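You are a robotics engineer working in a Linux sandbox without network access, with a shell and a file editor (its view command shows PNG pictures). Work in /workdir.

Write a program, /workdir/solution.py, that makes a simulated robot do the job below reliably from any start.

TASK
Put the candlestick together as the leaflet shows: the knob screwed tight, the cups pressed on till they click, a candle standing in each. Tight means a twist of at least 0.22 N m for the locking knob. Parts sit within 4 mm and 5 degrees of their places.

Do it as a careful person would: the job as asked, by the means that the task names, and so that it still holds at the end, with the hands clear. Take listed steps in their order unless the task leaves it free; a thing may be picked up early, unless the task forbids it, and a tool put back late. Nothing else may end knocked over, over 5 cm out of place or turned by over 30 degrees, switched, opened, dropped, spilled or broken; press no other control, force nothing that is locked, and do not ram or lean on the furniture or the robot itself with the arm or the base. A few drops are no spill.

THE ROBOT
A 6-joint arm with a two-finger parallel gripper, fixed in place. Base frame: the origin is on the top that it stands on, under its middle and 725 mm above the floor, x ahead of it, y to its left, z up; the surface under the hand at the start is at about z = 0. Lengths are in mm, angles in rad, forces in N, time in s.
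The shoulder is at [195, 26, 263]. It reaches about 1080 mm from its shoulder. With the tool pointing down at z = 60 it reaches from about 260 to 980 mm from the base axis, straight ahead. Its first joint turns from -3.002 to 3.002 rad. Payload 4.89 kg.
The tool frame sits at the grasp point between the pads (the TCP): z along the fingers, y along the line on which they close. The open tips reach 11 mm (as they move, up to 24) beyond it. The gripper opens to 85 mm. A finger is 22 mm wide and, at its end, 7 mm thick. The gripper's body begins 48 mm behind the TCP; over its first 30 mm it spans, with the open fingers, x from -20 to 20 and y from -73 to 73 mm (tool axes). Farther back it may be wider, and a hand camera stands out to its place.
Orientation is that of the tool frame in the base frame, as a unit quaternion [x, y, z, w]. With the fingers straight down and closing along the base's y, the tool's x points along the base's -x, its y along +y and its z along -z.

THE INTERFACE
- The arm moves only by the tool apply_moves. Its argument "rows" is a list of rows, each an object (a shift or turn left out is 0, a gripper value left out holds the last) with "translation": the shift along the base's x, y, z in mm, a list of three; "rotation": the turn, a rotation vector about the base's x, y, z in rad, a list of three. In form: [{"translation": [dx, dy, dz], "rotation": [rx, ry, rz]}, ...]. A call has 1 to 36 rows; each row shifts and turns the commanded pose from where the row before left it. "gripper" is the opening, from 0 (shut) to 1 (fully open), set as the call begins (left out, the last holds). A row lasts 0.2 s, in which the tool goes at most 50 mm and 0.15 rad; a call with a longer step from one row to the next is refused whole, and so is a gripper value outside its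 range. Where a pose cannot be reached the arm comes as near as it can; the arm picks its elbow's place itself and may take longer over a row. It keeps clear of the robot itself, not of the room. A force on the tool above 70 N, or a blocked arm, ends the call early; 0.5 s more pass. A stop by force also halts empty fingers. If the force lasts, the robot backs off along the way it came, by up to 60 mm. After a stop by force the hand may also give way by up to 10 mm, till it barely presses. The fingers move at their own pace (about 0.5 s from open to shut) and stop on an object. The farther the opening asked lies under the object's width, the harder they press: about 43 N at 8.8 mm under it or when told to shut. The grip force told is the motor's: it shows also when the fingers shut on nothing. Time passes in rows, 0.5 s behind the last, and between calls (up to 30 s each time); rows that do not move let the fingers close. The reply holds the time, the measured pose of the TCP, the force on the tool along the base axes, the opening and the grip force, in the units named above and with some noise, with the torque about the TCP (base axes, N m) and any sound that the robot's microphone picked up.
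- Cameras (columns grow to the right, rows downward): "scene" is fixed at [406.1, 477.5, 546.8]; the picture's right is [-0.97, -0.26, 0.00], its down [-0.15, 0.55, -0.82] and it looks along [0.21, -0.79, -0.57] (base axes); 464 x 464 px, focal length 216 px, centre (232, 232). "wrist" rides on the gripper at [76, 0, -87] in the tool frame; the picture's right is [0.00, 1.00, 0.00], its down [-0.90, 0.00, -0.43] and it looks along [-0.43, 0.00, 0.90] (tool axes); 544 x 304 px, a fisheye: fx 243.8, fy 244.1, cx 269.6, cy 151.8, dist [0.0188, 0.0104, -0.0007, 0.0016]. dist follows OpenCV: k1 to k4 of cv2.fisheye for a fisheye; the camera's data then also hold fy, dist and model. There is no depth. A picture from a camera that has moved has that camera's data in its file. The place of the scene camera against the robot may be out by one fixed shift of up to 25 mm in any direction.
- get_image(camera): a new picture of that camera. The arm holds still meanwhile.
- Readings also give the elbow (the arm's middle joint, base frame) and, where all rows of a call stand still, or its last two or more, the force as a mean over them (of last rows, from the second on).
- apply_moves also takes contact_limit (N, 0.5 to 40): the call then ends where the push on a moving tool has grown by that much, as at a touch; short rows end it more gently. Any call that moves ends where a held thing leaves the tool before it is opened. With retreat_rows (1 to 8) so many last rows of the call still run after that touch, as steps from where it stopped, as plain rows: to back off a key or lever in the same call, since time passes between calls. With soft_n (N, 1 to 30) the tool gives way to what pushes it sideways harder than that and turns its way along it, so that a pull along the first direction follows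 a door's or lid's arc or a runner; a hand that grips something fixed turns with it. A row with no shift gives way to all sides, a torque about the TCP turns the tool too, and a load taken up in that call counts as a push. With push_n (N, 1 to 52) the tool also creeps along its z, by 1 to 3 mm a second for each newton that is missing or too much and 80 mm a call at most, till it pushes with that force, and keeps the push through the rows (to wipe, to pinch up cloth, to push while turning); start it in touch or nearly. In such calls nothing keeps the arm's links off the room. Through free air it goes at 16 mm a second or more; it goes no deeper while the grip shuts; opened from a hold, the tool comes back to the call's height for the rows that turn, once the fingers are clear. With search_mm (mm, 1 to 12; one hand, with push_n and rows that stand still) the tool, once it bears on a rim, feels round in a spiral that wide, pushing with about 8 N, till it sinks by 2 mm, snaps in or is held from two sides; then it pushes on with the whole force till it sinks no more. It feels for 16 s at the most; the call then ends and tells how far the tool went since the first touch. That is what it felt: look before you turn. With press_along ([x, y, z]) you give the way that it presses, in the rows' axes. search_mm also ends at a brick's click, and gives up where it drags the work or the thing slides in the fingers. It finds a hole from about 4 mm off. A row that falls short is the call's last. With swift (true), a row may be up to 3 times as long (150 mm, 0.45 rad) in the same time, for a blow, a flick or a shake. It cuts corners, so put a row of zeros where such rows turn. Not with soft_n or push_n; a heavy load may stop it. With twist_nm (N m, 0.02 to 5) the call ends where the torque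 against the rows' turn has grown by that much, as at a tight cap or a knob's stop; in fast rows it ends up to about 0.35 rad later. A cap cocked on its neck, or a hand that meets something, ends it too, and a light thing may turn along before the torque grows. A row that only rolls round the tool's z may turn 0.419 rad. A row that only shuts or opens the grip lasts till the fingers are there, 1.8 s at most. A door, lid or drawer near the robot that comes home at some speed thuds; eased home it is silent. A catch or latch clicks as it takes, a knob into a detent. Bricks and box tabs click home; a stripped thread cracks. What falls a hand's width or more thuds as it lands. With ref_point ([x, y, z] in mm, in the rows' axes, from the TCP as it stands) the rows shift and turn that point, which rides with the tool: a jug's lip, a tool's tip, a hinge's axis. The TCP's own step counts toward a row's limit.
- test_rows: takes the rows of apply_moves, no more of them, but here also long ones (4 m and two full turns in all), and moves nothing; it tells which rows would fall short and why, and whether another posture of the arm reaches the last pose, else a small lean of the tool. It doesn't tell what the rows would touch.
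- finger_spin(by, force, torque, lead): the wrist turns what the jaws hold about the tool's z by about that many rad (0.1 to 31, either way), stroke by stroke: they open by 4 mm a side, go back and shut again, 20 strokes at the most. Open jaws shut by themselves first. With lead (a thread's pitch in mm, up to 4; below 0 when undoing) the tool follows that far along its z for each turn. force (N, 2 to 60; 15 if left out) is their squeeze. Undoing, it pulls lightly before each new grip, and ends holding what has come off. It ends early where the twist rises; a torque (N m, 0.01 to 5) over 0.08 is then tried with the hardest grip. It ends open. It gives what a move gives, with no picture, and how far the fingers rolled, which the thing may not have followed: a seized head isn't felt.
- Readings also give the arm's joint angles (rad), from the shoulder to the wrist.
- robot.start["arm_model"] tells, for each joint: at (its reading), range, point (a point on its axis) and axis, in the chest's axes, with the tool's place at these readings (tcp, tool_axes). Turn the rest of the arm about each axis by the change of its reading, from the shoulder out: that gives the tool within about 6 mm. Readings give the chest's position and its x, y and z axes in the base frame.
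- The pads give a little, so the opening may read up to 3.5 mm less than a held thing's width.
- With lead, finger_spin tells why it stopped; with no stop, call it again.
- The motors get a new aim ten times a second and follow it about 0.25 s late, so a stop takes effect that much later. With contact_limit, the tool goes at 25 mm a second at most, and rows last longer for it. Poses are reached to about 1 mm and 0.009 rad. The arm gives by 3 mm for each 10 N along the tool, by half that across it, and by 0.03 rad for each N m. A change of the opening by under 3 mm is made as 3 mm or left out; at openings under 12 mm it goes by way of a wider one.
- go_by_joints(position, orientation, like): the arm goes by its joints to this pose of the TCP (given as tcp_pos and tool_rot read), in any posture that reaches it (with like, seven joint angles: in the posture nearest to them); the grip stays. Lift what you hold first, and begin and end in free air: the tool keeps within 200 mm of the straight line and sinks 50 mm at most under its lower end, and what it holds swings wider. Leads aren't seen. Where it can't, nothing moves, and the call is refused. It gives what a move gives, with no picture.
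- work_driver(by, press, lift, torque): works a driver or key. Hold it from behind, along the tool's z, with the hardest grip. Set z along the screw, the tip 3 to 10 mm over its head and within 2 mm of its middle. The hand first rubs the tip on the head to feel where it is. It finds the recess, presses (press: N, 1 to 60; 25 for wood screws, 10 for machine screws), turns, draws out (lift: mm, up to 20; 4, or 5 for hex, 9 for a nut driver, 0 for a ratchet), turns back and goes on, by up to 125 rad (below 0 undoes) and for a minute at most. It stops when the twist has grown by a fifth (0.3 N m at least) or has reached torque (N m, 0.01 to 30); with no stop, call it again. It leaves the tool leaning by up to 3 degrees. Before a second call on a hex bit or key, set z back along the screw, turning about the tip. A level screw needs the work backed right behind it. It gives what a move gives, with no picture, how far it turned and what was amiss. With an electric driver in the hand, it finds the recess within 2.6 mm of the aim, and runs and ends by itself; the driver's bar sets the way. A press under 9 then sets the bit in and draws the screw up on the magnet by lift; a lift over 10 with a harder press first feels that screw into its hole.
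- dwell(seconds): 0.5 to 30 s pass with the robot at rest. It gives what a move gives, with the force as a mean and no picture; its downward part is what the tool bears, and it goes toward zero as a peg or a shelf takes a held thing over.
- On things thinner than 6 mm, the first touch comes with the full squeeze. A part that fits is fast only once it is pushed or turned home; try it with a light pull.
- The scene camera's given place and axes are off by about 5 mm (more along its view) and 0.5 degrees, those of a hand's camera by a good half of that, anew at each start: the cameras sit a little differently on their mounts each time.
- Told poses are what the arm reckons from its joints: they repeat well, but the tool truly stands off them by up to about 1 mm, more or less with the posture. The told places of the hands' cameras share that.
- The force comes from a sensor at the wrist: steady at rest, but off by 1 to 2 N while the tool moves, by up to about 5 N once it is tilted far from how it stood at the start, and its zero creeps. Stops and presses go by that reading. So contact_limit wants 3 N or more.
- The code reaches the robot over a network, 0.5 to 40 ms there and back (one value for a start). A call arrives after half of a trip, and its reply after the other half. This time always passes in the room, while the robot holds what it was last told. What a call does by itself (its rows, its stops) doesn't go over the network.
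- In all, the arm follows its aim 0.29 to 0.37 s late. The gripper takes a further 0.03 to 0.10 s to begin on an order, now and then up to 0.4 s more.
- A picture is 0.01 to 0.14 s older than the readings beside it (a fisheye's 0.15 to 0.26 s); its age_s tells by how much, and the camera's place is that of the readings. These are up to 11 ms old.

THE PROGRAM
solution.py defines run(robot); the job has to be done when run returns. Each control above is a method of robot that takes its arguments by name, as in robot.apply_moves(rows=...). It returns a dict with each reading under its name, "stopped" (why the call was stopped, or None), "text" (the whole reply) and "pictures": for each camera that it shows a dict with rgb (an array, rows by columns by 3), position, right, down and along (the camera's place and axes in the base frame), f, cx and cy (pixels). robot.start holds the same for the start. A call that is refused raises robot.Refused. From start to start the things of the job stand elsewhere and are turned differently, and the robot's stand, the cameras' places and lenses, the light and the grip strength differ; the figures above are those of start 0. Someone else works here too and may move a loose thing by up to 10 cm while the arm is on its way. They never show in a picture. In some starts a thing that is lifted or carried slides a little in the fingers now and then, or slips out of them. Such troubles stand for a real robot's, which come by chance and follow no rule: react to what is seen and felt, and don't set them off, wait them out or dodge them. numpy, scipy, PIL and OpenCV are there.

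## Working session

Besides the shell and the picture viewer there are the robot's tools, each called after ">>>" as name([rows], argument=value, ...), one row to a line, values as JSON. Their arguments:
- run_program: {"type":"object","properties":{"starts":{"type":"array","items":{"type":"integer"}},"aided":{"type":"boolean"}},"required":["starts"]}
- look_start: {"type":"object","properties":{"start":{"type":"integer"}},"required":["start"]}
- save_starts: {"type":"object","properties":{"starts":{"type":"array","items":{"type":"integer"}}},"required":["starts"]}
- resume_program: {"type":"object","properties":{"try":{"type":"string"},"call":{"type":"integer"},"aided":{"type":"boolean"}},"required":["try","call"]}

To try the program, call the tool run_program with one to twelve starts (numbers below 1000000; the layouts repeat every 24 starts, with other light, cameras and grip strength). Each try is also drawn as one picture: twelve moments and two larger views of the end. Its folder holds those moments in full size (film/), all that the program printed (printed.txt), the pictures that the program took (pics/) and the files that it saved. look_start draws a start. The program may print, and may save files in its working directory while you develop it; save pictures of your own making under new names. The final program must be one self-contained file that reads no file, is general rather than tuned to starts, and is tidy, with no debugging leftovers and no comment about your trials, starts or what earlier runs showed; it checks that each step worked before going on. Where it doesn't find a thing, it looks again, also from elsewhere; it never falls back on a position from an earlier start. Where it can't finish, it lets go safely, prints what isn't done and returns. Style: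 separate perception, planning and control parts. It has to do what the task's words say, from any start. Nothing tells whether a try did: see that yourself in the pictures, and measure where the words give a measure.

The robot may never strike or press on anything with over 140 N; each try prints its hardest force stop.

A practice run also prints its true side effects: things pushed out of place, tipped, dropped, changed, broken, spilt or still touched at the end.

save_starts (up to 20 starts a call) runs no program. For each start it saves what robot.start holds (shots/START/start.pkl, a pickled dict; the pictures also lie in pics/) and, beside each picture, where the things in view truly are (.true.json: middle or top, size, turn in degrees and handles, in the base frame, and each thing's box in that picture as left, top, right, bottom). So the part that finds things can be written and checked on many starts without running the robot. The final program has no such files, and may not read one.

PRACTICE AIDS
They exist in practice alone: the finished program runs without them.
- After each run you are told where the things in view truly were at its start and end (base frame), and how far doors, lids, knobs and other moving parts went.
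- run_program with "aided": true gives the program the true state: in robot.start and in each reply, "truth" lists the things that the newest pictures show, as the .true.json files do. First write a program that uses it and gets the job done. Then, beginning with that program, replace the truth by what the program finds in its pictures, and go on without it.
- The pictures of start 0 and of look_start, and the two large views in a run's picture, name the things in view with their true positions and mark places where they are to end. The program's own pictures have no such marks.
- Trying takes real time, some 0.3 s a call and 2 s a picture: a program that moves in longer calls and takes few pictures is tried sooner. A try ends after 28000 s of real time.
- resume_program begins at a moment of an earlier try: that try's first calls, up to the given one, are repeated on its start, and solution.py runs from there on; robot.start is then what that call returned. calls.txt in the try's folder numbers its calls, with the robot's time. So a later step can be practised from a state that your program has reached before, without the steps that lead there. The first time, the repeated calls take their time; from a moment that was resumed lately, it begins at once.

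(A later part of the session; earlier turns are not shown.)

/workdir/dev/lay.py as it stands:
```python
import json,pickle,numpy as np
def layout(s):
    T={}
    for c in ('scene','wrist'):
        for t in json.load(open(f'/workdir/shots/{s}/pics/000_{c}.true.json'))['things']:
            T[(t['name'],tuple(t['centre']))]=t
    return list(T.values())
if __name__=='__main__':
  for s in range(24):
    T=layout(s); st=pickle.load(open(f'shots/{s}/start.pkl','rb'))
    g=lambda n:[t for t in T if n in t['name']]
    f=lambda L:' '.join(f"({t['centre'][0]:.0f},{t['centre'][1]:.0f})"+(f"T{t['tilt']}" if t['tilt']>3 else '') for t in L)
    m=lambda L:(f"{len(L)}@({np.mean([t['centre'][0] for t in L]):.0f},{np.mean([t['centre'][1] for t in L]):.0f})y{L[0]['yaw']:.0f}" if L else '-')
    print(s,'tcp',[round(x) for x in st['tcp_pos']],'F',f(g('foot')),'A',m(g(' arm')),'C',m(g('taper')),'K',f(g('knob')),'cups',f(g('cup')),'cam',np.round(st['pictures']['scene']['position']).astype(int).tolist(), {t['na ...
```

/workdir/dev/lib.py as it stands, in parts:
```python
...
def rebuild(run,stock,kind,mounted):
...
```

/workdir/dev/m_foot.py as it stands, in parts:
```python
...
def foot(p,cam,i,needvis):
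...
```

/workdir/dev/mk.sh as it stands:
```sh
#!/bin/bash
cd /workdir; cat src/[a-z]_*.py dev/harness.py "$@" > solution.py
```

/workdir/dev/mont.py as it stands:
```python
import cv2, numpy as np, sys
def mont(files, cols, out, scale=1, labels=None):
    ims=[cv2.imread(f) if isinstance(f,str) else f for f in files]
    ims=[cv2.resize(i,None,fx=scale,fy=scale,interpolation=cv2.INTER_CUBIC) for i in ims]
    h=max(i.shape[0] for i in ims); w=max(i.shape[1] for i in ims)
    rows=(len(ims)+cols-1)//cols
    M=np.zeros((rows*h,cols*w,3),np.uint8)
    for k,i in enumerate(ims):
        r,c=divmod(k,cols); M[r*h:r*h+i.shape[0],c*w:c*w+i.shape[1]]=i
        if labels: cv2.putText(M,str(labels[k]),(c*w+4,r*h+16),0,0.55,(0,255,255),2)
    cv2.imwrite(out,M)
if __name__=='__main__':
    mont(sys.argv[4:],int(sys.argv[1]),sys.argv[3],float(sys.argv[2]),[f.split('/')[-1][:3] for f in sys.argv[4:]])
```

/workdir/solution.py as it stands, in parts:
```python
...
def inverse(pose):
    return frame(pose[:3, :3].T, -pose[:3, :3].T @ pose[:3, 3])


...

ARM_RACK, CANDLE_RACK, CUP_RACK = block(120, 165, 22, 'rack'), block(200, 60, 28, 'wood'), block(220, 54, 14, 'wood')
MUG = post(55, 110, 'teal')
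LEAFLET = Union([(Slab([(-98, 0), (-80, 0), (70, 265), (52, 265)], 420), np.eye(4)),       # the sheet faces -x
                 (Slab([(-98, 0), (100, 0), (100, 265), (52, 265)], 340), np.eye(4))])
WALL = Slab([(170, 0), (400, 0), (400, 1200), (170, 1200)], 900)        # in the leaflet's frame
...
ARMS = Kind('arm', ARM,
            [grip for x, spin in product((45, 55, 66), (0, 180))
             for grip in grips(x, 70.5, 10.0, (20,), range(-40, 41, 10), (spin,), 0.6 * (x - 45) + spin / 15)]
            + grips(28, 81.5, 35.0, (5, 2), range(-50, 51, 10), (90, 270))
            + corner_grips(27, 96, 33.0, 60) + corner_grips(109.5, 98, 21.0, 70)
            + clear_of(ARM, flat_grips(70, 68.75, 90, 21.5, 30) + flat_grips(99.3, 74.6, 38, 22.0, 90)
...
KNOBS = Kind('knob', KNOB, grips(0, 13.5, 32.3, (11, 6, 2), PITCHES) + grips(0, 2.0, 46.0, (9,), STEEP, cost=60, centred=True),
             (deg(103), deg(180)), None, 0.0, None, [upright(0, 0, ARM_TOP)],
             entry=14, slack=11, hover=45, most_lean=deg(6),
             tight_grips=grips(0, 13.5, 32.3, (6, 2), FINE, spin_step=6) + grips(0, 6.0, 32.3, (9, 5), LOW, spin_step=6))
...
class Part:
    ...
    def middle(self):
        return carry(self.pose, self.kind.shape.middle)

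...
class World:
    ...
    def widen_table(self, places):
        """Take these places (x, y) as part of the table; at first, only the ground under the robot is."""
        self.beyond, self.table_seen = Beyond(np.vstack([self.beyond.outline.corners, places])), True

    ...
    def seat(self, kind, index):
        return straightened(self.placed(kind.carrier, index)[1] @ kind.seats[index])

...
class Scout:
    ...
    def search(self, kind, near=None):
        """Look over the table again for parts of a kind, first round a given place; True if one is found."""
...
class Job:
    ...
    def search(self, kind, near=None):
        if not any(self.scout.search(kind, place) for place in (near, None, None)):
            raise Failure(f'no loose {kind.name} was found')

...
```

```bash
cd /workdir; cat src/i_*.py src/j_*.py
```

```text
# ======================================================================================
# Control: the hand
# ======================================================================================

STILL = {'translation': [0.0, 0.0, 0.0]}
FULL_OPENING, LOOKING_OPENING = 85.0, 14.0
MOST_KNOCKS = 3
GIVE = np.array([0.15, 0.15, 0.3])      # mm that the arm gives for each N


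class Failure(Exception):
    """The job cannot go on."""


class Setback(Exception):
    """A step did not work, and may be tried again."""


class Hindered(Setback):
    """A move through what seemed free air fell short."""


class Lost(Setback):
    """A part has gone from the fingers or from its place, and has to be looked for."""

    def __init__(self, part, how):
        super().__init__(f'the {part.kind.name} {how}')
        self.part = part


def rows_through(poses, step=49.5, angle=0.148):
    """Rows that lead from the first pose through the others in straight lines."""
    rows = []
    for start, goal in zip(poses, poses[1:]):
        shift = goal[:3, 3] - start[:3, 3]
        vector = turn_vector(goal[:3, :3] @ start[:3, :3].T)
        count = int(max(1, np.ceil(norm(shift) / step), np.ceil(norm(vector) / angle)))
        rows += [{'translation': (shift / count).tolist(), 'rotation': (vector / count).tolist()}] * count
    return rows


class Hand:
    """The robot's hand: moves to absolute poses, grips, feels, listens and takes pictures."""

    def __init__(self, robot, world):
        self.robot, self.world = robot, world
        self.reading = robot.start
        self.optics = Optics()
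        self.settled = False
        self.held = None            # the held part, with its pose in the tool's frame
        self.held_width = 0.0
        self.free_force = np.zeros(3)
        self.clicked = False
        self.barred = []            # poses on the way to which the arm met something

    @property
    def pose(self):
        return frame(Rotation.from_quat(self.reading['tool_rot']).as_matrix(), self.reading['tcp_pos'])

    @property
    def width(self):
        return float(self.reading['grip_width'])

    @property
    def load(self):
        """The force on the tool beyond what it felt in free air."""
        return np.array(self.reading['force'], float) - self.free_force

    @property
    def twist(self):
        """The torque on the tool about the upright."""
        return float(self.reading['torque'][2])

    def balls(self, opening=None):
        widths = {round(self.width), round(self.width if opening is None else opening)}
        return np.vstack([hand_balls(width) for width in widths] + ([part_balls(*self.held.solid)] if self.held else []))

    def call(self, name, **arguments):
        self.reading = getattr(self.robot, name)(**arguments)
        self.settled = False
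        self.clicked |= bool(re.search(r'heard:.*(snap|click)', self.reading['text']))
        if self.held and (self.width < self.held_width - 6 or 'left the tool' in (self.reading['stopped'] or '')):
            part, self.held = Part(self.held.kind, self.pose @ self.held.pose, sure=False), None
            raise Lost(part, 'slipped out of the fingers')
        return self.reading['stopped']

    def run(self, rows, opening=None, **options):
        """Run rows; tells why they were cut short, if so."""
        if opening is not None:
            options['gripper'] = float(np.clip(opening / FULL_OPENING, 0, 1))
        for first in range(0, len(rows), 36):
            if self.call('apply_moves', rows=rows[first:first + 36], **options):
                return self.reading['stopped']
        self.settled = rows[-2:] == [STILL] * 2
        return None

    def move(self, *goals, step=49.5, settle=0, opening=None):
        """Go through free air, by way of the poses."""
        stopped = self.run(rows_through([self.pose, *goals], step) + [STILL] * settle, opening)
        if stopped and self.held:
            self.run([STILL] * 2)
        if stopped or goals and norm(self.pose[:3, 3] - goals[-1][:3, 3]) > (5 if settle else 15):
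            raise Hindered(f'a move fell short ({stopped})')

    def feel(self, *goals, limit, step=5.0):
        """Go gently by way of the poses, or until the push has grown by the limit."""
        return self.run(rows_through([self.pose, *goals], step), contact_limit=limit)

    def relieve(self):
        """Give way to what the tool presses on."""
        for _ in range(3):
            if norm(self.load) > 4:
                self.run([{'translation': (GIVE * self.load).tolist()}, STILL])

    def lift(self, rise):
        """Draw the held part straight up; False if it sticks."""
        goal = backed(self.pose, 0, rise)
        for limit in (4, 5, 6):
            if not self.feel(goal, limit=limit, step=3):
                return True
            note('lift stopped', goal[2, 3] - self.pose[2, 3], self.load)  #DEV
            self.relieve()
        return False

    def open_to(self, opening):
        self.held = None
        self.move(settle=2, opening=opening)

    def close_on(self, width):
        """Grip firmly; False if what is between the pads has another width."""
        self.move(settle=3, opening=max(width - 12, 0))
        return abs(self.width - width) < 0.1 * width + 1

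    def can_follow(self, poses):
        thinned = poses[:-6:len(poses) // 28 + 1] + poses[-6:]
        return not self.robot.test_rows(rows=rows_through([self.pose, *thinned], 1000, 3)).get('would fall short')

    def travel(self, ways, opening=None):
        """Go to the first pose of the first way that can be followed to its end; tells which."""
        balls = self.balls(opening)
        untried = [number for number, way in enumerate(ways) if not any(alike(way[0], pose, 60) for pose in self.barred)]
        for number in untried[:40]:
            first, *rest = ways[number]
            route = plan_route(self.world, self.pose, first, balls)
            if route and self.can_follow(route + rest):
                self.follow(route, opening)
                self.free_force = np.array(self.reading['force'], float)
                return number
            note('no way', number, route is not None)  #DEV
        raise Setback('there is no free way for the arm')

    def follow(self, route, opening):
        """Go along a route; if something is in the way, go back along it and keep off its goal from now on."""
        poses = line(self.pose, *route, step=48.0)
        try:
            self.move(*route, settle=2, opening=opening)
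        except Hindered:
            self.barred.append(route[-1])
            if len(self.barred) > MOST_KNOCKS:
                raise Failure('the arm keeps meeting things that it does not see') from None
            reached = np.argmin([norm((pose - self.pose) * [200, 200, 200, 1]) for pose in poses])
            self.move(*poses[:reached][::-1], step=25, settle=2)
            raise

    def look(self):
        if not self.settled:
            self.move(settle=2)
        return View(self.robot.get_image(camera='wrist')['pictures']['wrist'], self.optics, self.width)


# ======================================================================================
# Control: looking for things
# ======================================================================================

def facing(point):
    """The camera's heading over a point when the wrist is not rolled."""
    return float(Posture.swing_for(point))


def towards(point, nearest, farthest):
    """The place on the table under a point, brought within these distances of the shoulder."""
    offset = (point - SHOULDER) * [1, 1, 0]
    return SHOULDER * [1, 1, 0] + unit(offset) * np.clip(norm(offset), nearest, farthest)


class Scout:
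    """Takes the camera to where things can be seen, and keeps the world up to date."""

    def __init__(self, hand, world):
        self.hand, self.world = hand, world
        self.misses = []        # (kind, place) where a close look showed no such part
        self.twists = deque([0.0, 0.8, -0.5])       # after a miss, the next close look is from other sides

    def view(self, target, heading, lean, distance, floor=HEADROOM):
        """A picture of the target from the wished viewpoint or the nearest free one."""
        hand = self.hand
        opening = None if hand.held else LOOKING_OPENING
        poses = plan_viewpoints(self.world, target, heading, lean, distance, hand.balls(opening), floor)
        hand.travel([[pose] for pose in poses], opening)
        view = hand.look()
        if hand.held:
            view.own_parts.append((hand.held.kind.shape, view.tool @ hand.held.pose))
        return view

    def overview(self, place, heading):
        """A picture of the table round a place, from high up."""
        target = towards(place, 330, 850)
        return self.view(target, heading + np.pi * (abs(wrap(heading - facing(target))) > 2.2), -0.3, 420)

    def views_over(self, place):
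        """Two pictures of a place on the table, from above all that may stand there."""
        return [self.view(place, facing(place) + side, -0.3, 450, self.world.top()) for side in (0.8, -0.8)]

    def views_round(self, target, distance, twist=0.0, floor=HEADROOM):
        """Three pictures of the target, from different sides."""
        sides = [(-1.6, -0.3), (0.0, 0.35), (1.6, 0.0)][::1 if Posture(self.hand.pose).roll > 0 else -1]
        return [self.view(target, facing(target) + side + twist, lean, distance, floor) for side, lean in sides]

    def lookouts(self):
        """Places all round the work, to look at when something is missing."""
        home = bearing((self.hand.pose if self.world.foot is None else self.world.foot)[:3, 3] - SHOULDER)
        return [SHOULDER + radius * level(home + swing)
                for swing in (0, 0.6, -0.6, 1.2, -1.2) for radius in (380, 700) if abs(home + swing) < 2.1]

    def take_off(self):
        """Rise over all that may stand on the table and swing to the front; gives a place on the table there."""
        pose = self.hand.pose
        swing = float(Posture(pose).swing)
        angle, lift = np.clip(swing, -1.45, -0.3) - swing, max(330 - pose[2, 3], 0)
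        poses = [shifted(turned(pose, share * angle * UP, SHOULDER), min(3 * share, 1) * lift * UP)
                 for share in np.linspace(0, 1, 7)[1:]]
        self.hand.move(*[within_reach(self.world, pose) for pose in poses], opening=LOOKING_OPENING)
        return towards(self.hand.pose[:3, 3], 400, 430)

    def first_look(self, place, side):
        """A picture from high over a place, for when nothing is known of the table yet."""
        rotation = pointing_down(facing(place) + side, -0.15)
        poses = [frame(rotation, place + height * UP) for height in (400, 330, 470)]
        self.hand.travel([[within_reach(self.world, pose)] for pose in poses])
        return self.hand.look()

    def place_leaflet(self, views):
        """Find the leaflet, and with it the wall behind it; False if these views do not show it."""
        pose = find_leaflet(Chart(views, STAND))
        note('leaflet', pose is not None and (pose[:2, 3], np.degrees(bearing(pose[:3, 0]))))  #DEV
        if pose is not None:
            self.world.fixtures.update({LEAFLET: pose, WALL: pose})
        return pose is not None

    def survey(self):
        """Find the leaflet and the foot, calibrate the camera on the foot, and find the parts."""
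        hand, world, given = self.hand, self.world, self.hand.robot.start
        scene = View(given['pictures']['scene'], Optics())
        first = [scene, View(given['pictures']['wrist'], hand.optics, given['grip_width'])]
        start = self.take_off()
        views = [self.first_look(start, side) for side in (0.75, -0.75)]
        hand.optics.learn_cast(views, towards(start, 0, 300))
        scene.optics.learn_cast([scene], towards(start, 0, 300))
        if not self.place_leaflet(first + views):
            views += [self.first_look(start, side) for side in (-2.2, 2.2)]
            self.place_leaflet(first + views)
        world.widen_table(Chart(first + views, world.surroundings()).bare_table())
        views += self.find_foot(first + views, self.calibrate)
        chart = Chart(views, world.surroundings() + world.candlestick())
        racks = [carry(pose, kind.shape.middle) for kind in (CANDLES, ARMS)
                 for _, pose in chart.spot(kind.shape, height=kind.raised, least=0.1)[:1]]
        heading = bearing(racks[0] - racks[-1]) + np.pi / 2 if racks else facing(start)
        places = racks[:1] + [world.foot[:3, 3]] + racks[1:]
        views += [self.overview(place + 80 * unit((start - place) * [1, 1, 0]), heading) for place in places]
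        self.place_leaflet(first + views)
        self.take_stock(views)

    def calibrate(self, guess):
        views = self.views_round(guess[:3, 3] + 90 * UP, 170)
        fit = calibrate_on_foot(views, guess)
        if fit.quality <= SURE:
            self.hand.optics.error = np.eye(4)
        return fit, views

    def find_foot(self, views, measure):
        """Spot the foot in these views or in new ones, and measure it from close by; gives the close views."""
        world, tried = self.world, []
        for looks, lookout in enumerate(self.lookouts()):
            least = max(0.22 - 0.04 * looks, 0.1)
            spots = [pose for _, pose in Chart(views, world.surroundings()).spot(FOOT.plate, least=least)
                     if 200 < norm((pose[:3, 3] - SHOULDER)[:2]) < 850
                     and sum(norm(pose[:3, 3] - place) < 15 for place in tried) < 2]
            if not spots:
                views = views + [self.overview(lookout, facing(lookout) + 0.8)]
                continue
            tried.append(spots[0][:3, 3])
            fit, close = measure(spots[0])
            note('foot', tried[-1], fit.quality, fit.pose[:3, 3], self.hand.optics.error[:3, 3])  #DEV
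            if fit.quality > SURE:
                world.move_foot(fit.pose)
                return close
            views = self.views_over(tried[-1])      # it may have been moved since the older pictures
        raise Setback('the foot was not found')

    def find_foot_again(self):
        """Find the foot after it has been moved."""
        world, former, top = self.world, self.world.foot, self.world.top()

        def measure(guess):
            guess = frame(former[:3, :3], guess[:3, 3])
            views = self.views_round(guess[:3, 3] + 90 * UP, top + 120, floor=top)
            return fit_foot(views, guess, [(kind.shape, pose) for (kind, _), pose in world.mounted.items()]), views

        self.find_foot(self.views_over(former[:3, 3]), measure)

    def take_stock(self, views, fallen=None):
        """Find the loose parts anew; those of one kind may have fallen over."""
        world = self.world
        world.chart = chart = Chart(views, world.surroundings() + world.candlestick())
        world.widen_table(chart.bare_table())
        world.loose = []
        for kind in (ARMS, CANDLES, KNOBS, CUPS):
            def ruled_out(place):
                misses = sum(other is kind and norm((place - missed)[:2]) < 25 for other, missed in self.misses)
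                return misses > 1 or world.beyond.distance(place) < 10

            count = len(world.free_seats(kind))
            parts = spot_parts(chart, kind, count, ruled_out, kind is fallen) if count else []
            world.loose += sorted(parts, key=lambda part: norm(part.middle - world.foot[:3, 3]))
            if kind.holder:
                self.place_holder(kind, parts)
            if kind is CANDLES:
                chart.cover([part.solid for part in parts if part.sure])
        mug = spot_near(chart, MUG, [world.foot[:3, 3]], 900, 0.2)
        if mug is not None:
            world.fixtures[MUG] = mug

    def place_holder(self, kind, parts):
        """Find the rack near its standing parts; once it is known, only parts that stand in it tell of it."""
        world = self.world
        telling = [part.middle for part in parts if tilt_of(part.pose) < 0.3
                   and (kind.holder not in world.holders or part.sure and kind.shape.underside(part.pose) > 8)]
        pose = spot_near(world.chart, kind.holder, telling, 500 if kind is CUPS else 100, 0.3) if telling else None
        if pose is not None:
            world.holders[kind.holder] = pose

    def search(self, kind, near=None):
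        """Look over the table again for parts of a kind, first round a given place; True if one is found."""
        if near is not None and self.search_seats(kind, near, 60):
            return True
        world, places = self.world, [] if near is None else [near]
        for place in [part.middle for part in world.loose] + [world.foot[:3, 3]]:
            if all(norm((place - other)[:2]) > 190 for other in places):
                places.append(place)
        views = [self.overview(places[0], facing(places[0]) - 0.9)]
        views += [self.overview(place, facing(place) + 0.9) for place in places]
        further = self.lookouts()
        while True:
            self.take_stock(views, kind)
            if any([part.sure and tilt_of(part.pose) < 0.3 or self.examine(part) for part in world.loose_parts(kind)]):
                return True
            if not further:
                self.misses = []
                return self.search_seats(kind, world.foot[:3, 3], np.inf)
            views += [self.overview(place, facing(place) + side) for place, side in zip(further, (0.7, -0.7))]
            further = further[2:]

    def search_seats(self, kind, near, reach):
        """Look whether a part has come to rest on a free seat near a place."""
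        seats = {index: Part(kind, self.world.seat(kind, index)) for index in self.world.free_seats(kind)}
        return any(self.examine_seat(kind, index) for index, seat in seats.items() if norm((seat.middle - near)[:2]) < reach)

    def examine_seat(self, kind, index):
        """Look for a part at a free seat; if it sits right and needs no fastening, it counts as mounted."""
        world, seat = self.world, self.world.seat(kind, index)
        part = Part(kind, seat, sure=False)
        world.loose.insert(0, part)
        found = self.examine(part)
        if found and kind in (ARMS, CANDLES) and sits_at(kind.shape, part.pose, seat):
            world.forget(part)
            world.mounted[kind, index] = inverse(world.foot) @ seat
        return found

    def examine(self, part):
        """Look at a loose part from three sides to learn how it lies; False, and forget it, if it is not there."""
        world, kind = self.world, part.kind
        views = self.views_round(part.middle, 230, self.twists[0])
        for shape, pose in world.holders.items():
            if shape.distance(carry(inverse(pose), part.middle[None]))[0] < 60:
                fit = best_fit(shape, [pose], views, [6, 6, 0.1, 0, 0, 0.06], [other.solid for other in world.loose])
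                note('holder', fit.quality, fit.pose[:3, 3] - pose[:3, 3])  #DEV
                world.holders[shape] = fit.pose if fit.quality > 0.3 else pose
        fit = fit_anyhow(kind, part.pose, views, world.solids(part))
        note('examined', kind.name, fit.quality, carry(fit.pose, kind.shape.middle), np.degrees(tilt_of(fit.pose)))  #DEV
        twin = any(overlap((kind.shape, fit.pose), solid) > 0.5 for solid in world.solids(part) if solid[0] is kind.shape)
        if fit.quality < SURE or twin:
            self.misses.append((kind, part.middle))
            self.twists.rotate(-1)
            world.forget(part)
            return False
        standing = tilt_of(fit.pose) < deg(4) and kind.shape.underside(fit.pose) < 20
        pose = straightened(fit.pose, carry(fit.pose, kind.shape.middle)) if standing else fit.pose
        part.pose, part.sure = levelled(kind.shape, shifted(pose, max(-kind.shape.underside(pose), 0) * UP)), True
        world.forget(*[other for other in world.loose if not other.sure and overlap(other.solid, part.solid) > 0.05])
        if part not in world.loose:
            world.loose.insert(0, part)
        return True

    def confirm(self, kind, index, views):
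        """Check that a mounted part sits at its seat; if not, it counts as loose again."""
        world = self.world
        seat = world.placed(kind, index)[1]
        fit = fit_in_place(kind.shape, seat, views, world.candlestick((kind, index)))
        note('confirm', kind.name, index, fit.quality, (inverse(seat) @ fit.pose)[:3, 3], np.degrees(tilt_of(fit.pose)))  #DEV
        if fit.quality > SURE and sits_at(kind.shape, fit.pose, seat):
            return True
        self.find_foot_again()
        del world.mounted[kind, index]
        self.examine_seat(kind, index)
        return (kind, index) in world.mounted
```

```bash
cd /workdir; cat src/k_*.py
```

```text
# ======================================================================================
# Control: the job
# ======================================================================================

THREAD_PITCH = 1.25
TIGHT = 0.28            # N m, with some to spare over the 0.22 asked
STROKE = 2.65           # how far the wrist rolls to either side in screwing
PATIENCE = 36           # steps for each kind of part; one that fails counts twice


class Job:
    """Mounts the parts one by one, in the leaflet's order."""

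    def __init__(self, robot):
        self.world = World()
        self.hand = Hand(robot, self.world)
        self.scout = Scout(self.hand, self.world)
        self.failed_grips = []
        self.setbacks = 0           # how many steps in a row have failed
        self.missing = None         # a part that has to be looked for

    def run(self):
        self.persist(self.scout.survey, 'the table could not be surveyed')
        for kind in KINDS:
            self.mount_all(kind)
        self.persist(self.inspect, 'the candlestick could not be checked')
        self.mount_all(CANDLES)

    def attempt(self, step, *arguments):
        """Take a step, after coming clear of the last setback; False if it meets with a new one."""
        try:
            if self.setbacks:
                self.come_clear()
            step(*arguments)
            self.setbacks = 0
        except (Setback, self.hand.robot.Refused) as setback:
            print(f'Setback: {setback}.')
            note('SETBACK', setback)  #DEV
            self.setbacks += 1
            if isinstance(setback, Lost):
                self.missing = setback.part
        return not self.setbacks

    def persist(self, step, failure):
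        if not any(self.attempt(step) for _ in range(3)):
            raise Failure(failure)

    def come_clear(self):
        hand = self.hand
        hand.relieve()
        if not hand.held:
            hand.open_to(min(hand.width + 12, 55))
        if hand.pose[2, 3] < 200 and (not hand.held or hand.lift(25)):
            hand.feel(backed(hand.pose, 50), limit=15)

    def mount_all(self, kind):
        patience = PATIENCE
        while self.world.free_seats(kind):
            if patience <= 0:
                raise Failure(f'too much went wrong with the {kind.name}s')
            patience -= 1 if self.attempt(self.advance, kind) else 2

    def advance(self, kind):
        """Do the next thing for this kind: search, or fetch a part and mount it or put it down better."""
        hand, loose = self.hand, self.world.loose_parts(kind)
        if self.missing:
            part, self.missing = self.missing, None
            self.search(part.kind, part.middle)
        elif not hand.held and not loose:
            self.search(kind)
        elif not hand.held:
            self.fetch(loose[0])
        elif self.setbacks % 3 == 2:
            self.put_down()
        if hand.held and not self.mount():
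            self.put_down()

    def search(self, kind, near=None):
        if not any(self.scout.search(kind, place) for place in (near, None, None)):
            raise Failure(f'no loose {kind.name} was found')

    def fetch(self, part):
        """Take a loose part in hand; if it is hemmed in, take a neighbour instead or shove it clear."""
        hand, world = self.hand, self.world
        if self.pick(part):
            return
        near = world.neighbours(part, 150)
        shoves = [] if near and plan_picks(world, part, hand.pose, near) else plan_shoves(world, part, hand.pose)
        note('hemmed in', len(near), len(shoves))  #DEV
        if shoves:
            self.shove(part, shoves)
        elif not any(self.pick(other) for other in near):
            world.forget(part)
            if world.loose_parts(part.kind):      # its turn comes again; if it is the last, the table is searched anew
                world.loose.append(Part(part.kind, part.pose, sure=False))
            raise Setback(f'there is no way to grip the {part.kind.name}')

    def shove(self, part, ways):
        hand = self.hand
        above, behind, through, _ = ways[hand.travel(ways, opening=0)]
        part.sure = False
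        if not hand.feel(behind, limit=6):
            hand.feel(through, limit=7)
            shift = (hand.pose[:3, 3] - behind[:3, 3]) * [1, 1, 0]
            part.pose = shifted(part.pose, unit(shift) * max(norm(shift) - RUN_UP, 0))
            note('shoved', shift)  #DEV
            hand.move(shifted(hand.pose, -4 * unit(shift)))
        hand.feel(backed(hand.pose, STANDOFF), limit=15)

    def pick(self, part):
        """Take a loose part in hand; False if there is no way to grip it."""
        hand, world, kind = self.hand, self.world, part.kind
        examined = False
        for _ in range(5):
            if not part.sure:
                examined = True
                if not self.scout.examine(part):
                    raise Lost(part, 'is not where it was')
            picks = [pick for pick in plan_picks(world, part, hand.pose) if not self.has_failed(pick.tool)]
            if not picks and examined:
                return False
            if not picks:
                part.sure = False
                continue
            pick = picks[hand.travel([pick.way for pick in picks], picks[0].grip.width + SPARE)]
            fit = fit_resting(kind, part.pose, [hand.look()], world.solids(part))
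            moved = carry(fit.pose, kind.shape.middle) - part.middle
            note('pick', kind.name, pick.grip.family, round(pick.cost), fit.quality, moved, part.middle)  #DEV
            if fit.quality < SURE and not (examined and fit.quality > 0.3):
                part.sure = False
                continue
            if fit.quality >= SURE:
                part.pose = fit.pose if kind.shape.period or tilt_of(part.pose) > 0.3 else shifted(part.pose, moved)
            if norm(moved) < 6 or fit.quality < SURE:
                self.grip(part, pick)
                return True
        raise Setback(f'the {kind.name} could not be seen well')

    def has_failed(self, tool):
        """Whether this very grip has failed twice, or grips at the same place four times."""
        near = [pose for pose in self.failed_grips if norm(pose[:3, 3] - tool[:3, 3]) < 10]
        return len(near) >= 4 or sum(alike(pose, tool, 10) for pose in near) >= 2

    def grip(self, part, pick):
        hand, tool = self.hand, part.pose @ pick.grip.pose
        self.failed_grips.append(tool)
        part.sure = False
        if abs(hand.width - pick.grip.width - SPARE) > 3:
            hand.open_to(pick.grip.width + SPARE)
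        hand.feel(backed(tool, STANDOFF - 15), tool, limit=7)
        note('at grip', hand.pose[:3, 3] - tool[:3, 3])  #DEV
        if norm(hand.pose[:3, 3] - tool[:3, 3]) > 3.5:
            raise Setback(f'the fingers met something on their way to the {part.kind.name}')
        if not hand.close_on(pick.grip.width):
            raise Setback(f'the grip on the {part.kind.name} is {hand.width:.0f} mm wide')
        self.world.forget(part)
        held = inverse(pick.grip.pose)
        held[:3, 3] += (tool[:3, 3] - hand.pose[:3, 3]) @ tool[:3, :3] * [1, 0, 1]
        hand.held, hand.held_width = Part(part.kind, held), hand.width
        lifted = backed(hand.pose, 0, pick.lift)
        if part.aloft and not hand.lift(pick.lift):
            hand.open_to(hand.held_width + SPARE)
            raise Lost(part, 'sticks')
        self.failed_grips.pop()
        hand.move(lifted, backed(lifted, 40), step=16)

    def measure_held(self, view):
        held, shape = self.hand.held, self.hand.held.kind.shape
        fit = fit_held(shape, held.pose, view)
        end_on = abs(unit(CAMERA_AT - held.middle) @ held.pose[:3, 2]) > 0.9
        if fit.quality < 0.7 and not end_on:
            fit = either_way_up(shape, fit, lambda guess: fit_held(shape, guess, view), 0.1)
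        note('held', held.kind.name, fit.quality, carry(fit.pose, held.kind.shape.middle) - held.middle, np.degrees(turn_vector(fit.pose[:3, :3] @ held.pose[:3, :3].T)))  #DEV
        if fit.quality > LIKELY:
            held.pose = fit.pose
        view.own_parts.append((shape, view.tool @ held.pose))

    def measure_carrier(self, kind, index, view):
        """Measure what a part is to be mounted on; False if the whole candlestick may have moved."""
        world, place = self.world, (kind.carrier, index if kind.carrier else 0)
        shape, pose = world.placed(*place)
        fit = fit_in_place(shape, pose, [view], world.candlestick(place))
        note('carrier', index, fit.quality, (inverse(pose) @ fit.pose)[:3, 3], np.degrees(turn_vector(pose[:3, :3].T @ fit.pose[:3, :3])))  #DEV
        if fit.quality < LIKELY:
            return False
        if kind.carrier is None:
            world.foot = fit.pose
            return fit.quality > SURE
        former = world.seat(kind, index)
        world.mounted[place] = inverse(world.foot) @ fit.pose
        return fit.quality > SURE and alike(former, world.seat(kind, index), 4)

    def mount(self):
        """Mount the held part; False if that cannot be done in this grip."""
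        hand, world, kind = self.hand, self.world, self.hand.held.kind
        foot_checked, tries = False, 0
        for _ in range(7):
            placings = plan_mounts(world, kind, hand.held.pose, hand.held_width, hand.pose)
            if not placings or tries == 3:
                break
            placing = placings[hand.travel([placing.way for placing in placings])]
            view, planned = hand.look(), hand.held.pose
            self.measure_held(view)
            if not self.measure_carrier(kind, placing.index, view) and not foot_checked:
                foot_checked = True
                self.scout.find_foot_again()
                continue
            tool = aligned(placing.tool, hand.held.pose, world.seat(kind, placing.index), not kind.shape.period)
            if norm(tool[:3, 3] - placing.tool[:3, 3]) > 5 or angle_between(planned[:3, 2], hand.held.pose[:3, 2]) > deg(4):
                continue
            seat = world.seat(kind, placing.index)
            if self.insert(kind, tool, bearing(tool[:3, 0]) + deg(60) * tries) and self.fasten(kind, seat):
                self.release(kind, placing.index, seat)
                return True
            tries += 1
            hand.relieve()
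            hand.move(backed(hand.pose, 0, tool[2, 3] + kind.hover - hand.pose[2, 3]), step=16)
        return False

    def insert(self, kind, tool, heading):
        """Lower the held part onto its seat; if it meets the rim, try both ways along a heading. True if it is in."""
        hand = self.hand

        def height():
            return hand.pose[2, 3] - tool[2, 3]

        hand.clicked = False
        for aim in (shifted(tool, aside * level(heading)) for aside in (0, 2.2, -2.2)):
            hand.move(backed(aim, 0, kind.entry + 5), step=16, settle=1)
            touched = hand.feel(backed(aim, 0, -8), limit=5, step=4)
            note('insert', kind.name, height(), hand.pose[:2, 3] - tool[:2, 3], hand.load)  #DEV
            before = np.inf
            while kind.slack - 1.5 < height() < before - 1.5:
                before = height()
                hand.feel(backed(hand.pose, 0, -8 - before), limit=max(15 - hand.load[2], 5), step=2)
                note('pushed', height(), hand.pose[:2, 3] - tool[:2, 3], hand.load)  #DEV
                hand.relieve()
            past_rim = height() < kind.slack
            if past_rim and touched and height() > -7 and norm(hand.pose[:2, 3] - tool[:2, 3]) < 5:
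                return True
            if not hand.lift(kind.entry + 5 - height()):      # what sticks is in, and only has to go home
                hand.feel(backed(hand.pose, 0, -kind.entry), limit=10, step=2)
                return True
            if past_rim:
                break
        return False

    def fasten(self, kind, seat):
        """Make the inserted part fast; False if it is still loose in the fingers."""
        return self.screw(seat) if kind is KNOBS else self.press() if kind is CUPS else True

    def release(self, kind, index, seat):
        """Let go of a mounted part; one that only its weight holds is then looked at."""
        hand, world = self.hand, self.world
        world.mounted[kind, index] = inverse(world.foot) @ seat
        hand.open_to(hand.held_width + SPARE)
        hand.move(backed(hand.pose, STANDOFF), step=25, settle=2)
        if kind in (ARMS, CANDLES) and not self.scout.confirm(kind, index, [hand.look()]):
            raise Setback(f'the {kind.name} does not sit right')

    def press(self):
        """Press the cup down, harder each time, until it clicks; if it does not, try it with a light pull."""
        hand = self.hand
        for force in (25, 31, 37):
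            hand.feel(backed(hand.pose, 0, -GIVE[2] * force - 6), limit=force, step=1.5)
            hand.relieve()
            if hand.clicked:
                return True
        holds = hand.feel(backed(hand.pose, 0, 7), limit=6, step=1.5)
        hand.relieve()
        return bool(holds)

    def screw(self, seat):
        """Screw the knob on and tighten it; if it binds above its seat, take it off again."""
        hand, knob, width = self.hand, self.hand.held, self.hand.held_width
        seated = seat[2, 3] - (hand.pose @ knob.pose)[2, 3] + hand.pose[2, 3]
        tight = self.run_down(seated)
        note('knob', hand.pose[2, 3] - seated, tight)  #DEV
        if tight and abs(hand.pose[2, 3] - seated) < 4.5:
            return True
        hand.open_to(width + 12)
        for _ in range(3):
            if abs(hand.width - width) > 3:
                hand.call('finger_spin', by=-31, force=30, torque=3 * TIGHT, lead=-THREAD_PITCH)
        if abs(hand.width - width) > 3:
            self.world.loose.insert(0, Part(KNOBS, seat, sure=False))
            raise Setback('the knob did not go tight')
        hand.held = knob
        return False

    def run_down(self, seated):
        """Turn the inserted knob in strokes, gently near the tool's seated height; True once it is tight."""
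        hand, lead = self.hand, THREAD_PITCH / (2 * np.pi)
        centre, height = (hand.pose @ hand.held.pose)[:3, 3], hand.pose[2, 3] - 2.4 * lead
        poses = [shifted(turned(hand.pose, -angle * UP, centre), -(lead * angle + min(angle, 1.0)) * UP)
                 for angle in np.arange(0, 2.5, 0.14)]
        resisted = hand.run(rows_through(poses), twist_nm=0.12)
        for _ in range(14):
            if not self.grip_back(np.r_[centre[:2], height]):
                return False
            if not resisted:
                count = 13 if height > seated + 3.5 else 36
                pace = 2 * STROKE / count
                resisted = hand.run([{'translation': [0, 0, -pace * lead], 'rotation': [0, 0, -pace]}] * count, twist_nm=0.1)
            elif self.tighten():
                return True
            else:
                resisted = False
            height -= lead * (Posture(hand.pose).roll + STROKE)
        return False

    def grip_back(self, place):
        """Let go of the knob, roll the wrist back and grip again; False if the knob is not between the pads."""
        hand = self.hand
        hand.open_to(hand.held_width + 12)
        back = Posture(hand.pose).roll + STROKE
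        hand.run(rows_through([turned(hand.pose, share * back * UP) for share in (0, 0.5, 1)], angle=0.41))
        hand.move(frame(pointing_down(facing(place) + STROKE), place))
        return hand.close_on(hand.held_width)

    def tighten(self):
        """Turn the knob by small steps, bearing down so that the foot stays; True once three steps took the twist."""
        hand, firm_steps = self.hand, 0
        hand.run(rows_through([hand.pose, backed(hand.pose, -15 * GIVE[2])], step=1.6))
        for _ in range(20):
            hand.run([{'rotation': [0, 0, -0.04]}, STILL])
            firm_steps += hand.twist > TIGHT
            note('twist', hand.twist, hand.load)  #DEV
            if firm_steps == 3:
                hand.relieve()
                return True
        return False

    def put_down(self):
        """Set the held part on the table, upright if possible, to grip it anew."""
        hand, world, kind = self.hand, self.world, self.hand.held.kind
        places = free_places(world)
        for _ in range(3):
            planned = hand.held.pose
            placings = plan_put_downs(world, kind, planned, hand.held_width, hand.pose, places, np.inf)
            placings = promising_first(world, kind, planned, placings)
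            if not placings:
                raise Setback(f'there is no place to put the {kind.name} down')
            placing = placings[hand.travel([placing.way for placing in placings])]
            self.measure_held(hand.look())
            if angle_between(planned[:3, 2], hand.held.pose[:3, 2]) < deg(5):
                break
        target = placing.tool @ planned
        tool = aligned(placing.tool, hand.held.pose, target, not kind.shape.period)
        hand.move(backed(tool, 0, 14), step=20, settle=1)
        hand.feel(backed(tool, 0, -12), limit=4, step=2)
        note('put down', kind.name, np.degrees(tilt_of(target)), hand.pose[:3, 3] - tool[:3, 3])  #DEV
        hand.open_to(hand.held_width + SPARE)
        world.loose.insert(0, Part(kind, levelled(kind.shape, target), sure=tilt_of(target) < 0.1))
        hand.move(backed(hand.pose, STANDOFF), step=20)

    def inspect(self):
        """Look at the finished candlestick; a candle that does not stand in its cup counts as loose again."""
        world = self.world
        views = self.scout.views_round(world.foot[:3, 3] + 130 * UP, 330, floor=225)
        for index in range(len(CANDLES.seats)):
            if (CANDLES, index) in world.mounted:
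                self.scout.confirm(CANDLES, index, views)

    def let_go(self):
        """Lower the held part straight down until it rests on something, and leave it there."""
        hand = self.hand
        hand.feel(backed(hand.pose, 0, -hand.pose[2, 3]), limit=5)
        hand.open_to(hand.held_width + SPARE)
        hand.feel(backed(hand.pose, STANDOFF), limit=15)

    def withdraw(self):
        hand = self.hand
        poses = [backed(hand.pose, 0, max(height - hand.pose[2, 3], 0)) for height in (330, 260)]
        hand.travel([[within_reach(self.world, pose)] for pose in poses])

    def finish(self):
        """Set down anything that is still held, and take the hand up and clear."""
        for step in (self.put_down, self.put_down, self.let_go):
            if self.hand.held:
                self.attempt(step)
        self.persist(self.withdraw, 'the hand could not be taken clear')

    def left_to_do(self):
        return [f'{len(self.world.free_seats(kind))} {kind.name}(s)' for kind in KINDS if self.world.free_seats(kind)]


def run(robot):
    robot = spy(robot)  #DEV
    job = Job(robot)
    for step in (job.run, job.finish):
        try:
            step()
        except Exception as error:      # whatever it is, the hand should still let go and come clear
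            print(f'Stopped: {error}.')
            import traceback; traceback.print_exc()  #DEV
    left = job.left_to_do()
    print(f'Not mounted: {", ".join(left)}.' if left else 'The candlestick is put together.')
```

```bash
cd /workdir; ls runs | tail -20; cat dev/seg.sh; dev/seg.sh 037_start400 92 130 220; sed -n 95,128p runs/037_start400/calls.txt | cut -c1-150
```

```text
036_start374
036_start377
036_start381
037_start340
037_start400
037_start401
037_start402
037_start403
037_start404
037_start405
037_start406
038_start0
039_start400
039_start407
039_start408
039_start409
039_start410
039_start411
039_start412
039_start413
#!/bin/bash
# seg.sh run from to [width]
D=/workdir/runs/$1
grep -v "\] test\|\] picture" $D/log.txt | awk -F'[][]' -v a=$2 -v b=$3 '/^\[/{n=$2} n>=a&&n<=b' | sed "s/apply_moves//; s/stopped=None//; s/; the commanded pose[^|]*//g; s/| hardest.*//; s/mean force.*\]//; s/the force on the tool changed by as much as was asked/TOUCH/g; s/'//g; s/\(gripper: 0\...\)[0-9]*/\1/; s/| stopped.*//" | sed "s/ R=\[[^]]*\]//" | cut -c1-${4:-210}
[92] t=194.4  10 {contact_limit: 15} p=[144.2, -280.2, 81.2] q=[-1.784, 0.216] F=[0.7, 5.1, 0.2] M=[-0.55, 0.13, -0.13] w=32.0 g=0.0  
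[94] t=199.2  20 {gripper: 0.16} p=[184.8, -255.3, 178.9] q=[-1.653, -0.422] F=[-0.2, -1.2, 1.3] M=[0.2, -0.02, 0.01] w=13.9 g=0.0  
[97] t=201.6  8 {gripper: 0.16} p=[243.4, -232.0, 153.5] q=[-1.087, -0.105] F=[-0.2, 0.3, -0.7] M=[-0.07, -0.02, 0.04] w=13.9 g=0.1  
[100] t=207.4  25 {gripper: 0.16} p=[153.3, -249.9, 181.3] q=[-1.499, -0.333] F=[-0.3, 1.1, 0.2] M=[-0.16, -0.02, 0.05] w=13.9 g=0.1  
   # examined knob 0.00 [154.5 -251.3 21.4] 12.10
   # SETBACK the knob is not where it was
[102] t=210.0  2 {gripper: 0.30} p=[153.3, -249.9, 181.3] q=[-1.499, -0.333] F=[-0.3, 1.0, -0.3] M=[-0.15, 0.01, 0.05] w=26.1 g=0.0  
[103] t=212.8  11 {contact_limit: 15} p=[165.2, -251.9, 230.0] q=[-1.457, -0.414] F=[-1.4, 1.5, -1.2] M=[-0.22, -0.13, 0.05] w=26.1 g=0.0  
[105] t=217.4  19 {gripper: 0.16} p=[183.9, -298.7, 310.8] q=[-1.724, -0.332] F=[0.1, 2.2, -0.3] M=[-0.23, 0.02, -0.12] w=13.9 g=0.1  
[108] t=220.8  13 {gripper: 0.16} p=[166.6, -299.4, 310.5] q=[-1.515, -0.267] F=[0.0, 3.0, -0.3] M=[-0.4, 0.04, 0.06] w=13.9 g=0.1  
[111] t=223.3  9 {gripper: 0.16} p=[394.9, -467.1, 310.4] q=[-1.091, 0.337] F=[-0.3, 1.6, -0.7] M=[-0.25, 0.02, 0.05] w=13.9 g=0.1  
[114] t=225.7  8 {gripper: 0.16} p=[141.0, -547.9, 310.3] q=[-1.573, 0.29] F=[0.1, 3.0, -0.1] M=[-0.42, 0.04, 0.08] w=13.9 g=0.2  
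   # spot candle ((0.57 (407.00 -470.00 54.00) True) (0.53 (394.00 -518.00 54.00) True) (0.52 (380.00 -567.00 54.00) True) (0.45 (367.00 -613.00 54.00) True) (0.26 (246.00 -680.00 54.00) True) (0.26 (147.00 -548.00 54.00
   # spot knob ((0.52 (137.00 -193.00 20.00) True))
   # spot cup ((0.70 (149.00 -556.00 18.00) True) (0.63 (445.00 -398.00 18.00) True) (0.54 (226.00 -722.00 18.00) True) (0.48 (213.00 -419.00 17.00) True))
[117] t=235.1  31 {gripper: 0.16} p=[147.7, -269.7, 162.2] q=[-1.688, -0.18] F=[0.0, 2.3, -0.1] M=[-0.28, 0.01, -0.02] w=13.9 g=0.0  
[120] t=238.9  15 {gripper: 0.16} p=[228.3, -188.5, 153.7] q=[-1.077, -0.213] F=[-0.7, 1.5, -0.4] M=[-0.23, -0.08, 0.09] w=13.9 g=0.1  
[123] t=240.5  4 {gripper: 0.16} p=[208.0, -189.0, 165.8] q=[-1.276, -0.414] F=[0.0, 0.6, -0.5] M=[-0.1, 0.03, 0.02] w=13.9 g=0.0  
   # examined knob 0.83 [138.6 -194.5 19.5] 0.11
   # hemmed in 0 0
   # SETBACK there is no way to grip the knob
[125] t=244.0  2 {gripper: 0.30} p=[208.0, -189.0, 165.7] q=[-1.276, -0.414] F=[0.0, 0.2, -0.7] M=[-0.03, 0.03, 0.01] w=26.1 g=0.1  
[126] t=246.9  11 {contact_limit: 15} p=[217.9, -188.8, 215.3] q=[-1.236, -0.506] F=[-0.3, 0.7, -1.2] M=[-0.12, 0.01, 0.02] w=26.1 g=0.0  
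[128] t=249.8  11 {gripper: 0.16} p=[413.4, -458.4, 310.6] q=[-1.243, 0.288] F=[-0.3, 2.0, 0.6] M=[-0.26, -0.01, -0.13] w=13.9 g=0.0  
95 199.2 s get_image
96 199.3 s test_rows
97 201.6 s apply_moves
98 201.6 s get_image
99 201.7 s test_rows
100 207.4 s apply_moves
101 207.4 s get_image
102 210.0 s apply_moves
103 212.8 s apply_moves
104 212.9 s test_rows
105 217.4 s apply_moves
106 217.4 s get_image
107 217.5 s test_rows
108 220.8 s apply_moves
109 220.8 s get_image
110 220.9 s test_rows
111 223.3 s apply_moves
112 223.4 s get_image
113 223.5 s test_rows
114 225.7 s apply_moves
115 225.8 s get_image
116 228.3 s test_rows
117 235.1 s apply_moves
118 235.2 s get_image
119 235.2 s test_rows
120 238.9 s apply_moves
121 238.9 s get_image
122 239.0 s test_rows
123 240.5 s apply_moves
124 240.5 s get_image
125 244.0 s apply_moves
126 246.9 s apply_moves
127 247.0 s test_rows
128 249.8 s apply_moves
```

```bash
cd /workdir; cat dev/lib.py; cat dev/drop.py; cat dev/t55.py; ls dev
```

```text
import sys,pickle,time,glob,json,os
for _f in sorted(glob.glob('/workdir/src/[a-z]_*.py')): exec(compile(open(_f).read(),_f,'exec'))
def note(*a): pass
sys.path.insert(0,'/workdir/dev')
from mont import mont
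from lay import layout
np.set_printoptions(precision=2,suppress=True,linewidth=200)
def load(run):
    D=sorted(glob.glob(f'/workdir/runs/{run}'))[-1]; O={'fisheye':Optics(),None:Optics()}; V={}
    st=pickle.load(open(D+'/start.pkl','rb'))
    V['s']=View(st['pictures']['scene'],O[None]); V['w']=View(st['pictures']['wrist'],O['fisheye'],st['grip_width'])
    for f in sorted(glob.glob(D+'/v*.pkl')):
        p=pickle.load(open(f,'rb')); m=p.get('model') if p.get('model')=='fisheye' else None
        V[int(os.path.basename(f)[1:-4])]=View(p,O[m],p['width'] if m else None)
    return V,D
def draw(v,items,others=(),h=60,size=440,c=None):
    c=v.project(carry(items[0][1],items[0][0].middle)) if c is None else c
    x0,y0=int(c[0])-h,int(c[1])-h; sc=size/(2*h)
    im=cv2.warpAffine(v.rgb[...,::-1].copy(),np.array([[sc,0,-x0*sc],[0,sc,-y0*sc]]),(size,size),flags=cv2.INTER_CUBIC)
    for shape,pose in items:
        e=Edges(v,shape,pose,others)
        for u,o in zip((e.pixels-[x0,y0])*sc,e.outline): cv2.circle(im,(int(u[0]*16),int(u[1]*16)),18,(0,255,0) if o else (255,0,255),-1,cv2.LINE_AA,4)
    return im[::-1,::-1].copy()
def d6(a,b):
    d=inverse(a)@b; return np.r_[d[:3,3],np.degrees(turn_vector(d[:3,:3]))]
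def calibrated(run):
    import re
    V,D=load(run); ks=[k for k in V if not isinstance(k,str)]
    start=V['w'].tool[:3,3]; V['w'].optics.learn_cast([V[k] for k in ks[:2]],towards(start,0,300))
    m=re.search(r'# foot \[(.*?)\]',open(D+'/log.txt').read()); g=[float(x) for x in m.group(1).split()]
    fit=calibrate_on_foot([V[k] for k in ks[2:5]],upright(g[0],g[1]))
    return V,D,fit.pose
def rebuild(run,stock,kind,mounted):
    import re
    V,D,foot=calibrated(run); w=World(); w.foot=foot
    m=re.findall(r'# leaflet \(\[(.*?)\] (.*?)\)',open(D+'/log.txt').read())[-1]; L=upright(*map(float,m[0].split()),0,deg(float(m[1])))
    w.fixtures.update({LEAFLET:L,WALL:L}); S=Scout(None,w); ks=[k for k in V if not isinstance(k,str)]
    S.take_stock([V[k] for k in ks[:8]])
    for k,i in mounted: w.mounted[k,i]=inverse(foot)@w.seat(k,i)
    S.take_stock([V[k] for k in stock],kind)
    return V,w,S

# dev only: lets parts fall now and then
PATIENCE=60
_rng=None
_move=Hand.move
def _dropping(self,*goals,**kw):
    global _rng
    if _rng is None: _rng=np.random.default_rng(int(abs(self.robot.start['tcp_pos'][0]*10+self.robot.start['pictures']['scene']['position'][0]*10)))
    h=self.held
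    if h and kw.get('settle')==2 and goals and not getattr(h,'diced',0):
        h.diced=1
        if _rng.random()<DROP.get(h.kind.name,0):
            rows=rows_through([self.pose,*goals]); k=int(_rng.integers(0,6))
            if k: self.run(rows[:k])
            self.robot.apply_moves(rows=[STILL]*3,gripper=(self.width+15)/85)
            note('DROPPED',h.kind.name,self.pose[:3,3])
            self.run([STILL]*3,max(self.held_width-12,0))
    return _move(self,*goals,**kw)
Hand.move=_dropping
_ex=Scout.examine
def _examine(self,part):
    r=_ex(self,part); T=self.hand.robot.truth
    if T:
        T=sorted([t for t in T if t['name'].endswith(part.kind.name)],key=lambda t:norm(np.array(t['centre'])-part.middle))[:1]
        note('truth',[(np.array(t['centre']),t['tilt']) for t in T])
    return r
Scout.examine=_examine
DROP={'arm':0.3,'knob':0.5,'cup':0.3,'candle':0.3}
from t53 import *
O=pickle.load(open('/tmp/moved.pkl','rb'))
C=[o[0] for o in O if o[2]!='pick']
C.append((16,[i for i,p in enumerate(world_of(16).loose) if p.kind is KNOBS][0],np.array([138.5,-194.6])))
def show(c):
    r=job(c); w,p=setup(c); P=plan_picks(w,p,HERE)
    return f"{c[0]} {c[2].round()} {r[1]} {r[2]} {r[3]:.0f} {len(P)} "+' '.join(f'{b.grip.family[1:4]}@{np.degrees(bearing(b.tool[:3,2])):.0f}' for b in P[:3])+f' {r[4]:.1f}s'
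if __name__=='__main__':
    from multiprocessing import Pool
    with Pool(2) as p: print('\n'.join(p.map(show,C,1)))
cal9.pkl
chk.py
crop.py
drop.py
e1.py
e2.py
e3.py
e4.py
e5.py
e6.py
ed.py
foot.py
geo.py
harness.py
heldset.py
ins.sh
knobs.py
knobtest.py
lay.py
lg.sh
lib.py
lib0.py
lib_old.py
m2.py
m3.py
m_foot.py
mk.sh
mont.py
nt.sh
o2.py
o3.py
ortho.py
par.sh
seg.sh
side.py
survey_only.py
t1.py
t10.py
t11.py
t12.py
t13.py
t14.py
t15.py
t16.py
t17.py
t18.py
t19.py
t2.py
t20.py
t21.py
t22.py
t23.py
t24.py
t25.py
t26.py
t27.py
t28.py
t29.py
t3.py
t30.py
t31.py
t32.py
t32o.py
t33.py
t34.py
t35.py
t36.py
t4.py
t40.py
t41.py
t42.py
t43.py
t44.py
t45.py
t46.py
t47.py
t48.py
t49.py
t5.py
t50.py
t51.py
t52.py
t53.py
t54.py
t55.py
t56.py
t57.py
t58.py
t6.py
t7.py
t8.py
t9.py
vw.py
x1.py
x2.py
x3.py
x4.py
xh.py
```

```bash
cd /workdir; cat > dev/mkres.py <<'EOF'
from lib import *
V,w,S=rebuild('037_start400',[106,109,112,115],KNOBS,[(ARMS,i) for i in range(4)])
o=V['w'].optics
print(w.foot[:3,3],[(p.kind.name,p.middle.round()) for p in w.loose])
A=lambda a:'np.array('+repr(np.asarray(a).tolist())+')'
names={LEAFLET:'LEAFLET',WALL:'WALL',MUG:'MUG',ARM_RACK:'ARM_RACK',CUP_RACK:'CUP_RACK',CANDLE_RACK:'CANDLE_RACK'}
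s='\n# dev only: state of an earlier try\ndef _survey(self):\n    w=self.world\n'
s+=f'    self.hand.optics.error={A(o.error)}\n    self.hand.optics.cast={A(o.cast)}.astype(np.float32)\n'
s+=f'    w.foot={A(w.foot)}\n'
for k,v in w.fixtures.items(): s+=f'    w.fixtures[{names[k]}]={A(v)}\n'
for k,v in w.holders.items(): s+=f'    w.holders[{names[k]}]={A(v)}\n'
s+=f'    w.widen_table({A(w.beyond.outline.corners)})\n'
s+='    for i in range(4): w.mounted[ARMS,i]=inverse(w.foot)@w.seat(ARMS,i)\n'
for p in w.loose:
    if p.kind is not KNOBS: s+=f'    w.loose.append(Part({p.kind.name.upper()}S,{A(p.pose)}))\n'
s+='    self.search(KNOBS,np.array([154.0,-251.0,20.0]))\nScout.survey=_survey\n'
open('/workdir/dev/res.py','w').write(s)
EOF
cd dev && python3 mkres.py && cd .. && dev/mk.sh dev/res.py && python3 -c "import ast;ast.parse(open('solution.py').read())"; tail -c 600 solution.py
```

```text
[ 311.75 -255.35   -0.22] [('candle', array([ 407., -470.,   54.])), ('candle', array([ 394., -518.,   54.])), ('candle', array([ 380., -567.,   54.])), ('candle', array([ 367., -613.,   54.])), ('knob', array([ 137., -193.,   20.])), ('cup', array([ 213., -419.,   17.])), ('cup', array([ 445., -398.,   18.])), ('cup', array([ 149., -556.,   18.])), ('cup', array([ 226., -722.,   18.]))]
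459297e-11, 148.6436560617226], [8.143465750308476e-21, 0.9999999999989999, 1.1420100821730061e-10, -556.1556433398168], [7.130817737452165e-11, -1.142010082171864e-10, 1.0, -0.059858295361347014], [0.0, 0.0, 0.0, 1.0]])))
    w.loose.append(Part(CUPS,np.array([[0.9999999999989999, 0.0, -2.5845503880707927e-11, 226.13861326587892], [-1.8688602711672495e-21, 0.9999999999989999, -7.230891221138496e-11, -722.2008239609952], [2.5845503880682078e-11, 7.230891221131264e-11, 1.0, -0.05051990205970605], [0.0, 0.0, 0.0, 1.0]])))
    self.search(KNOBS,np.array([154.0,-251.0,20.0]))
Scout.survey=_survey
```

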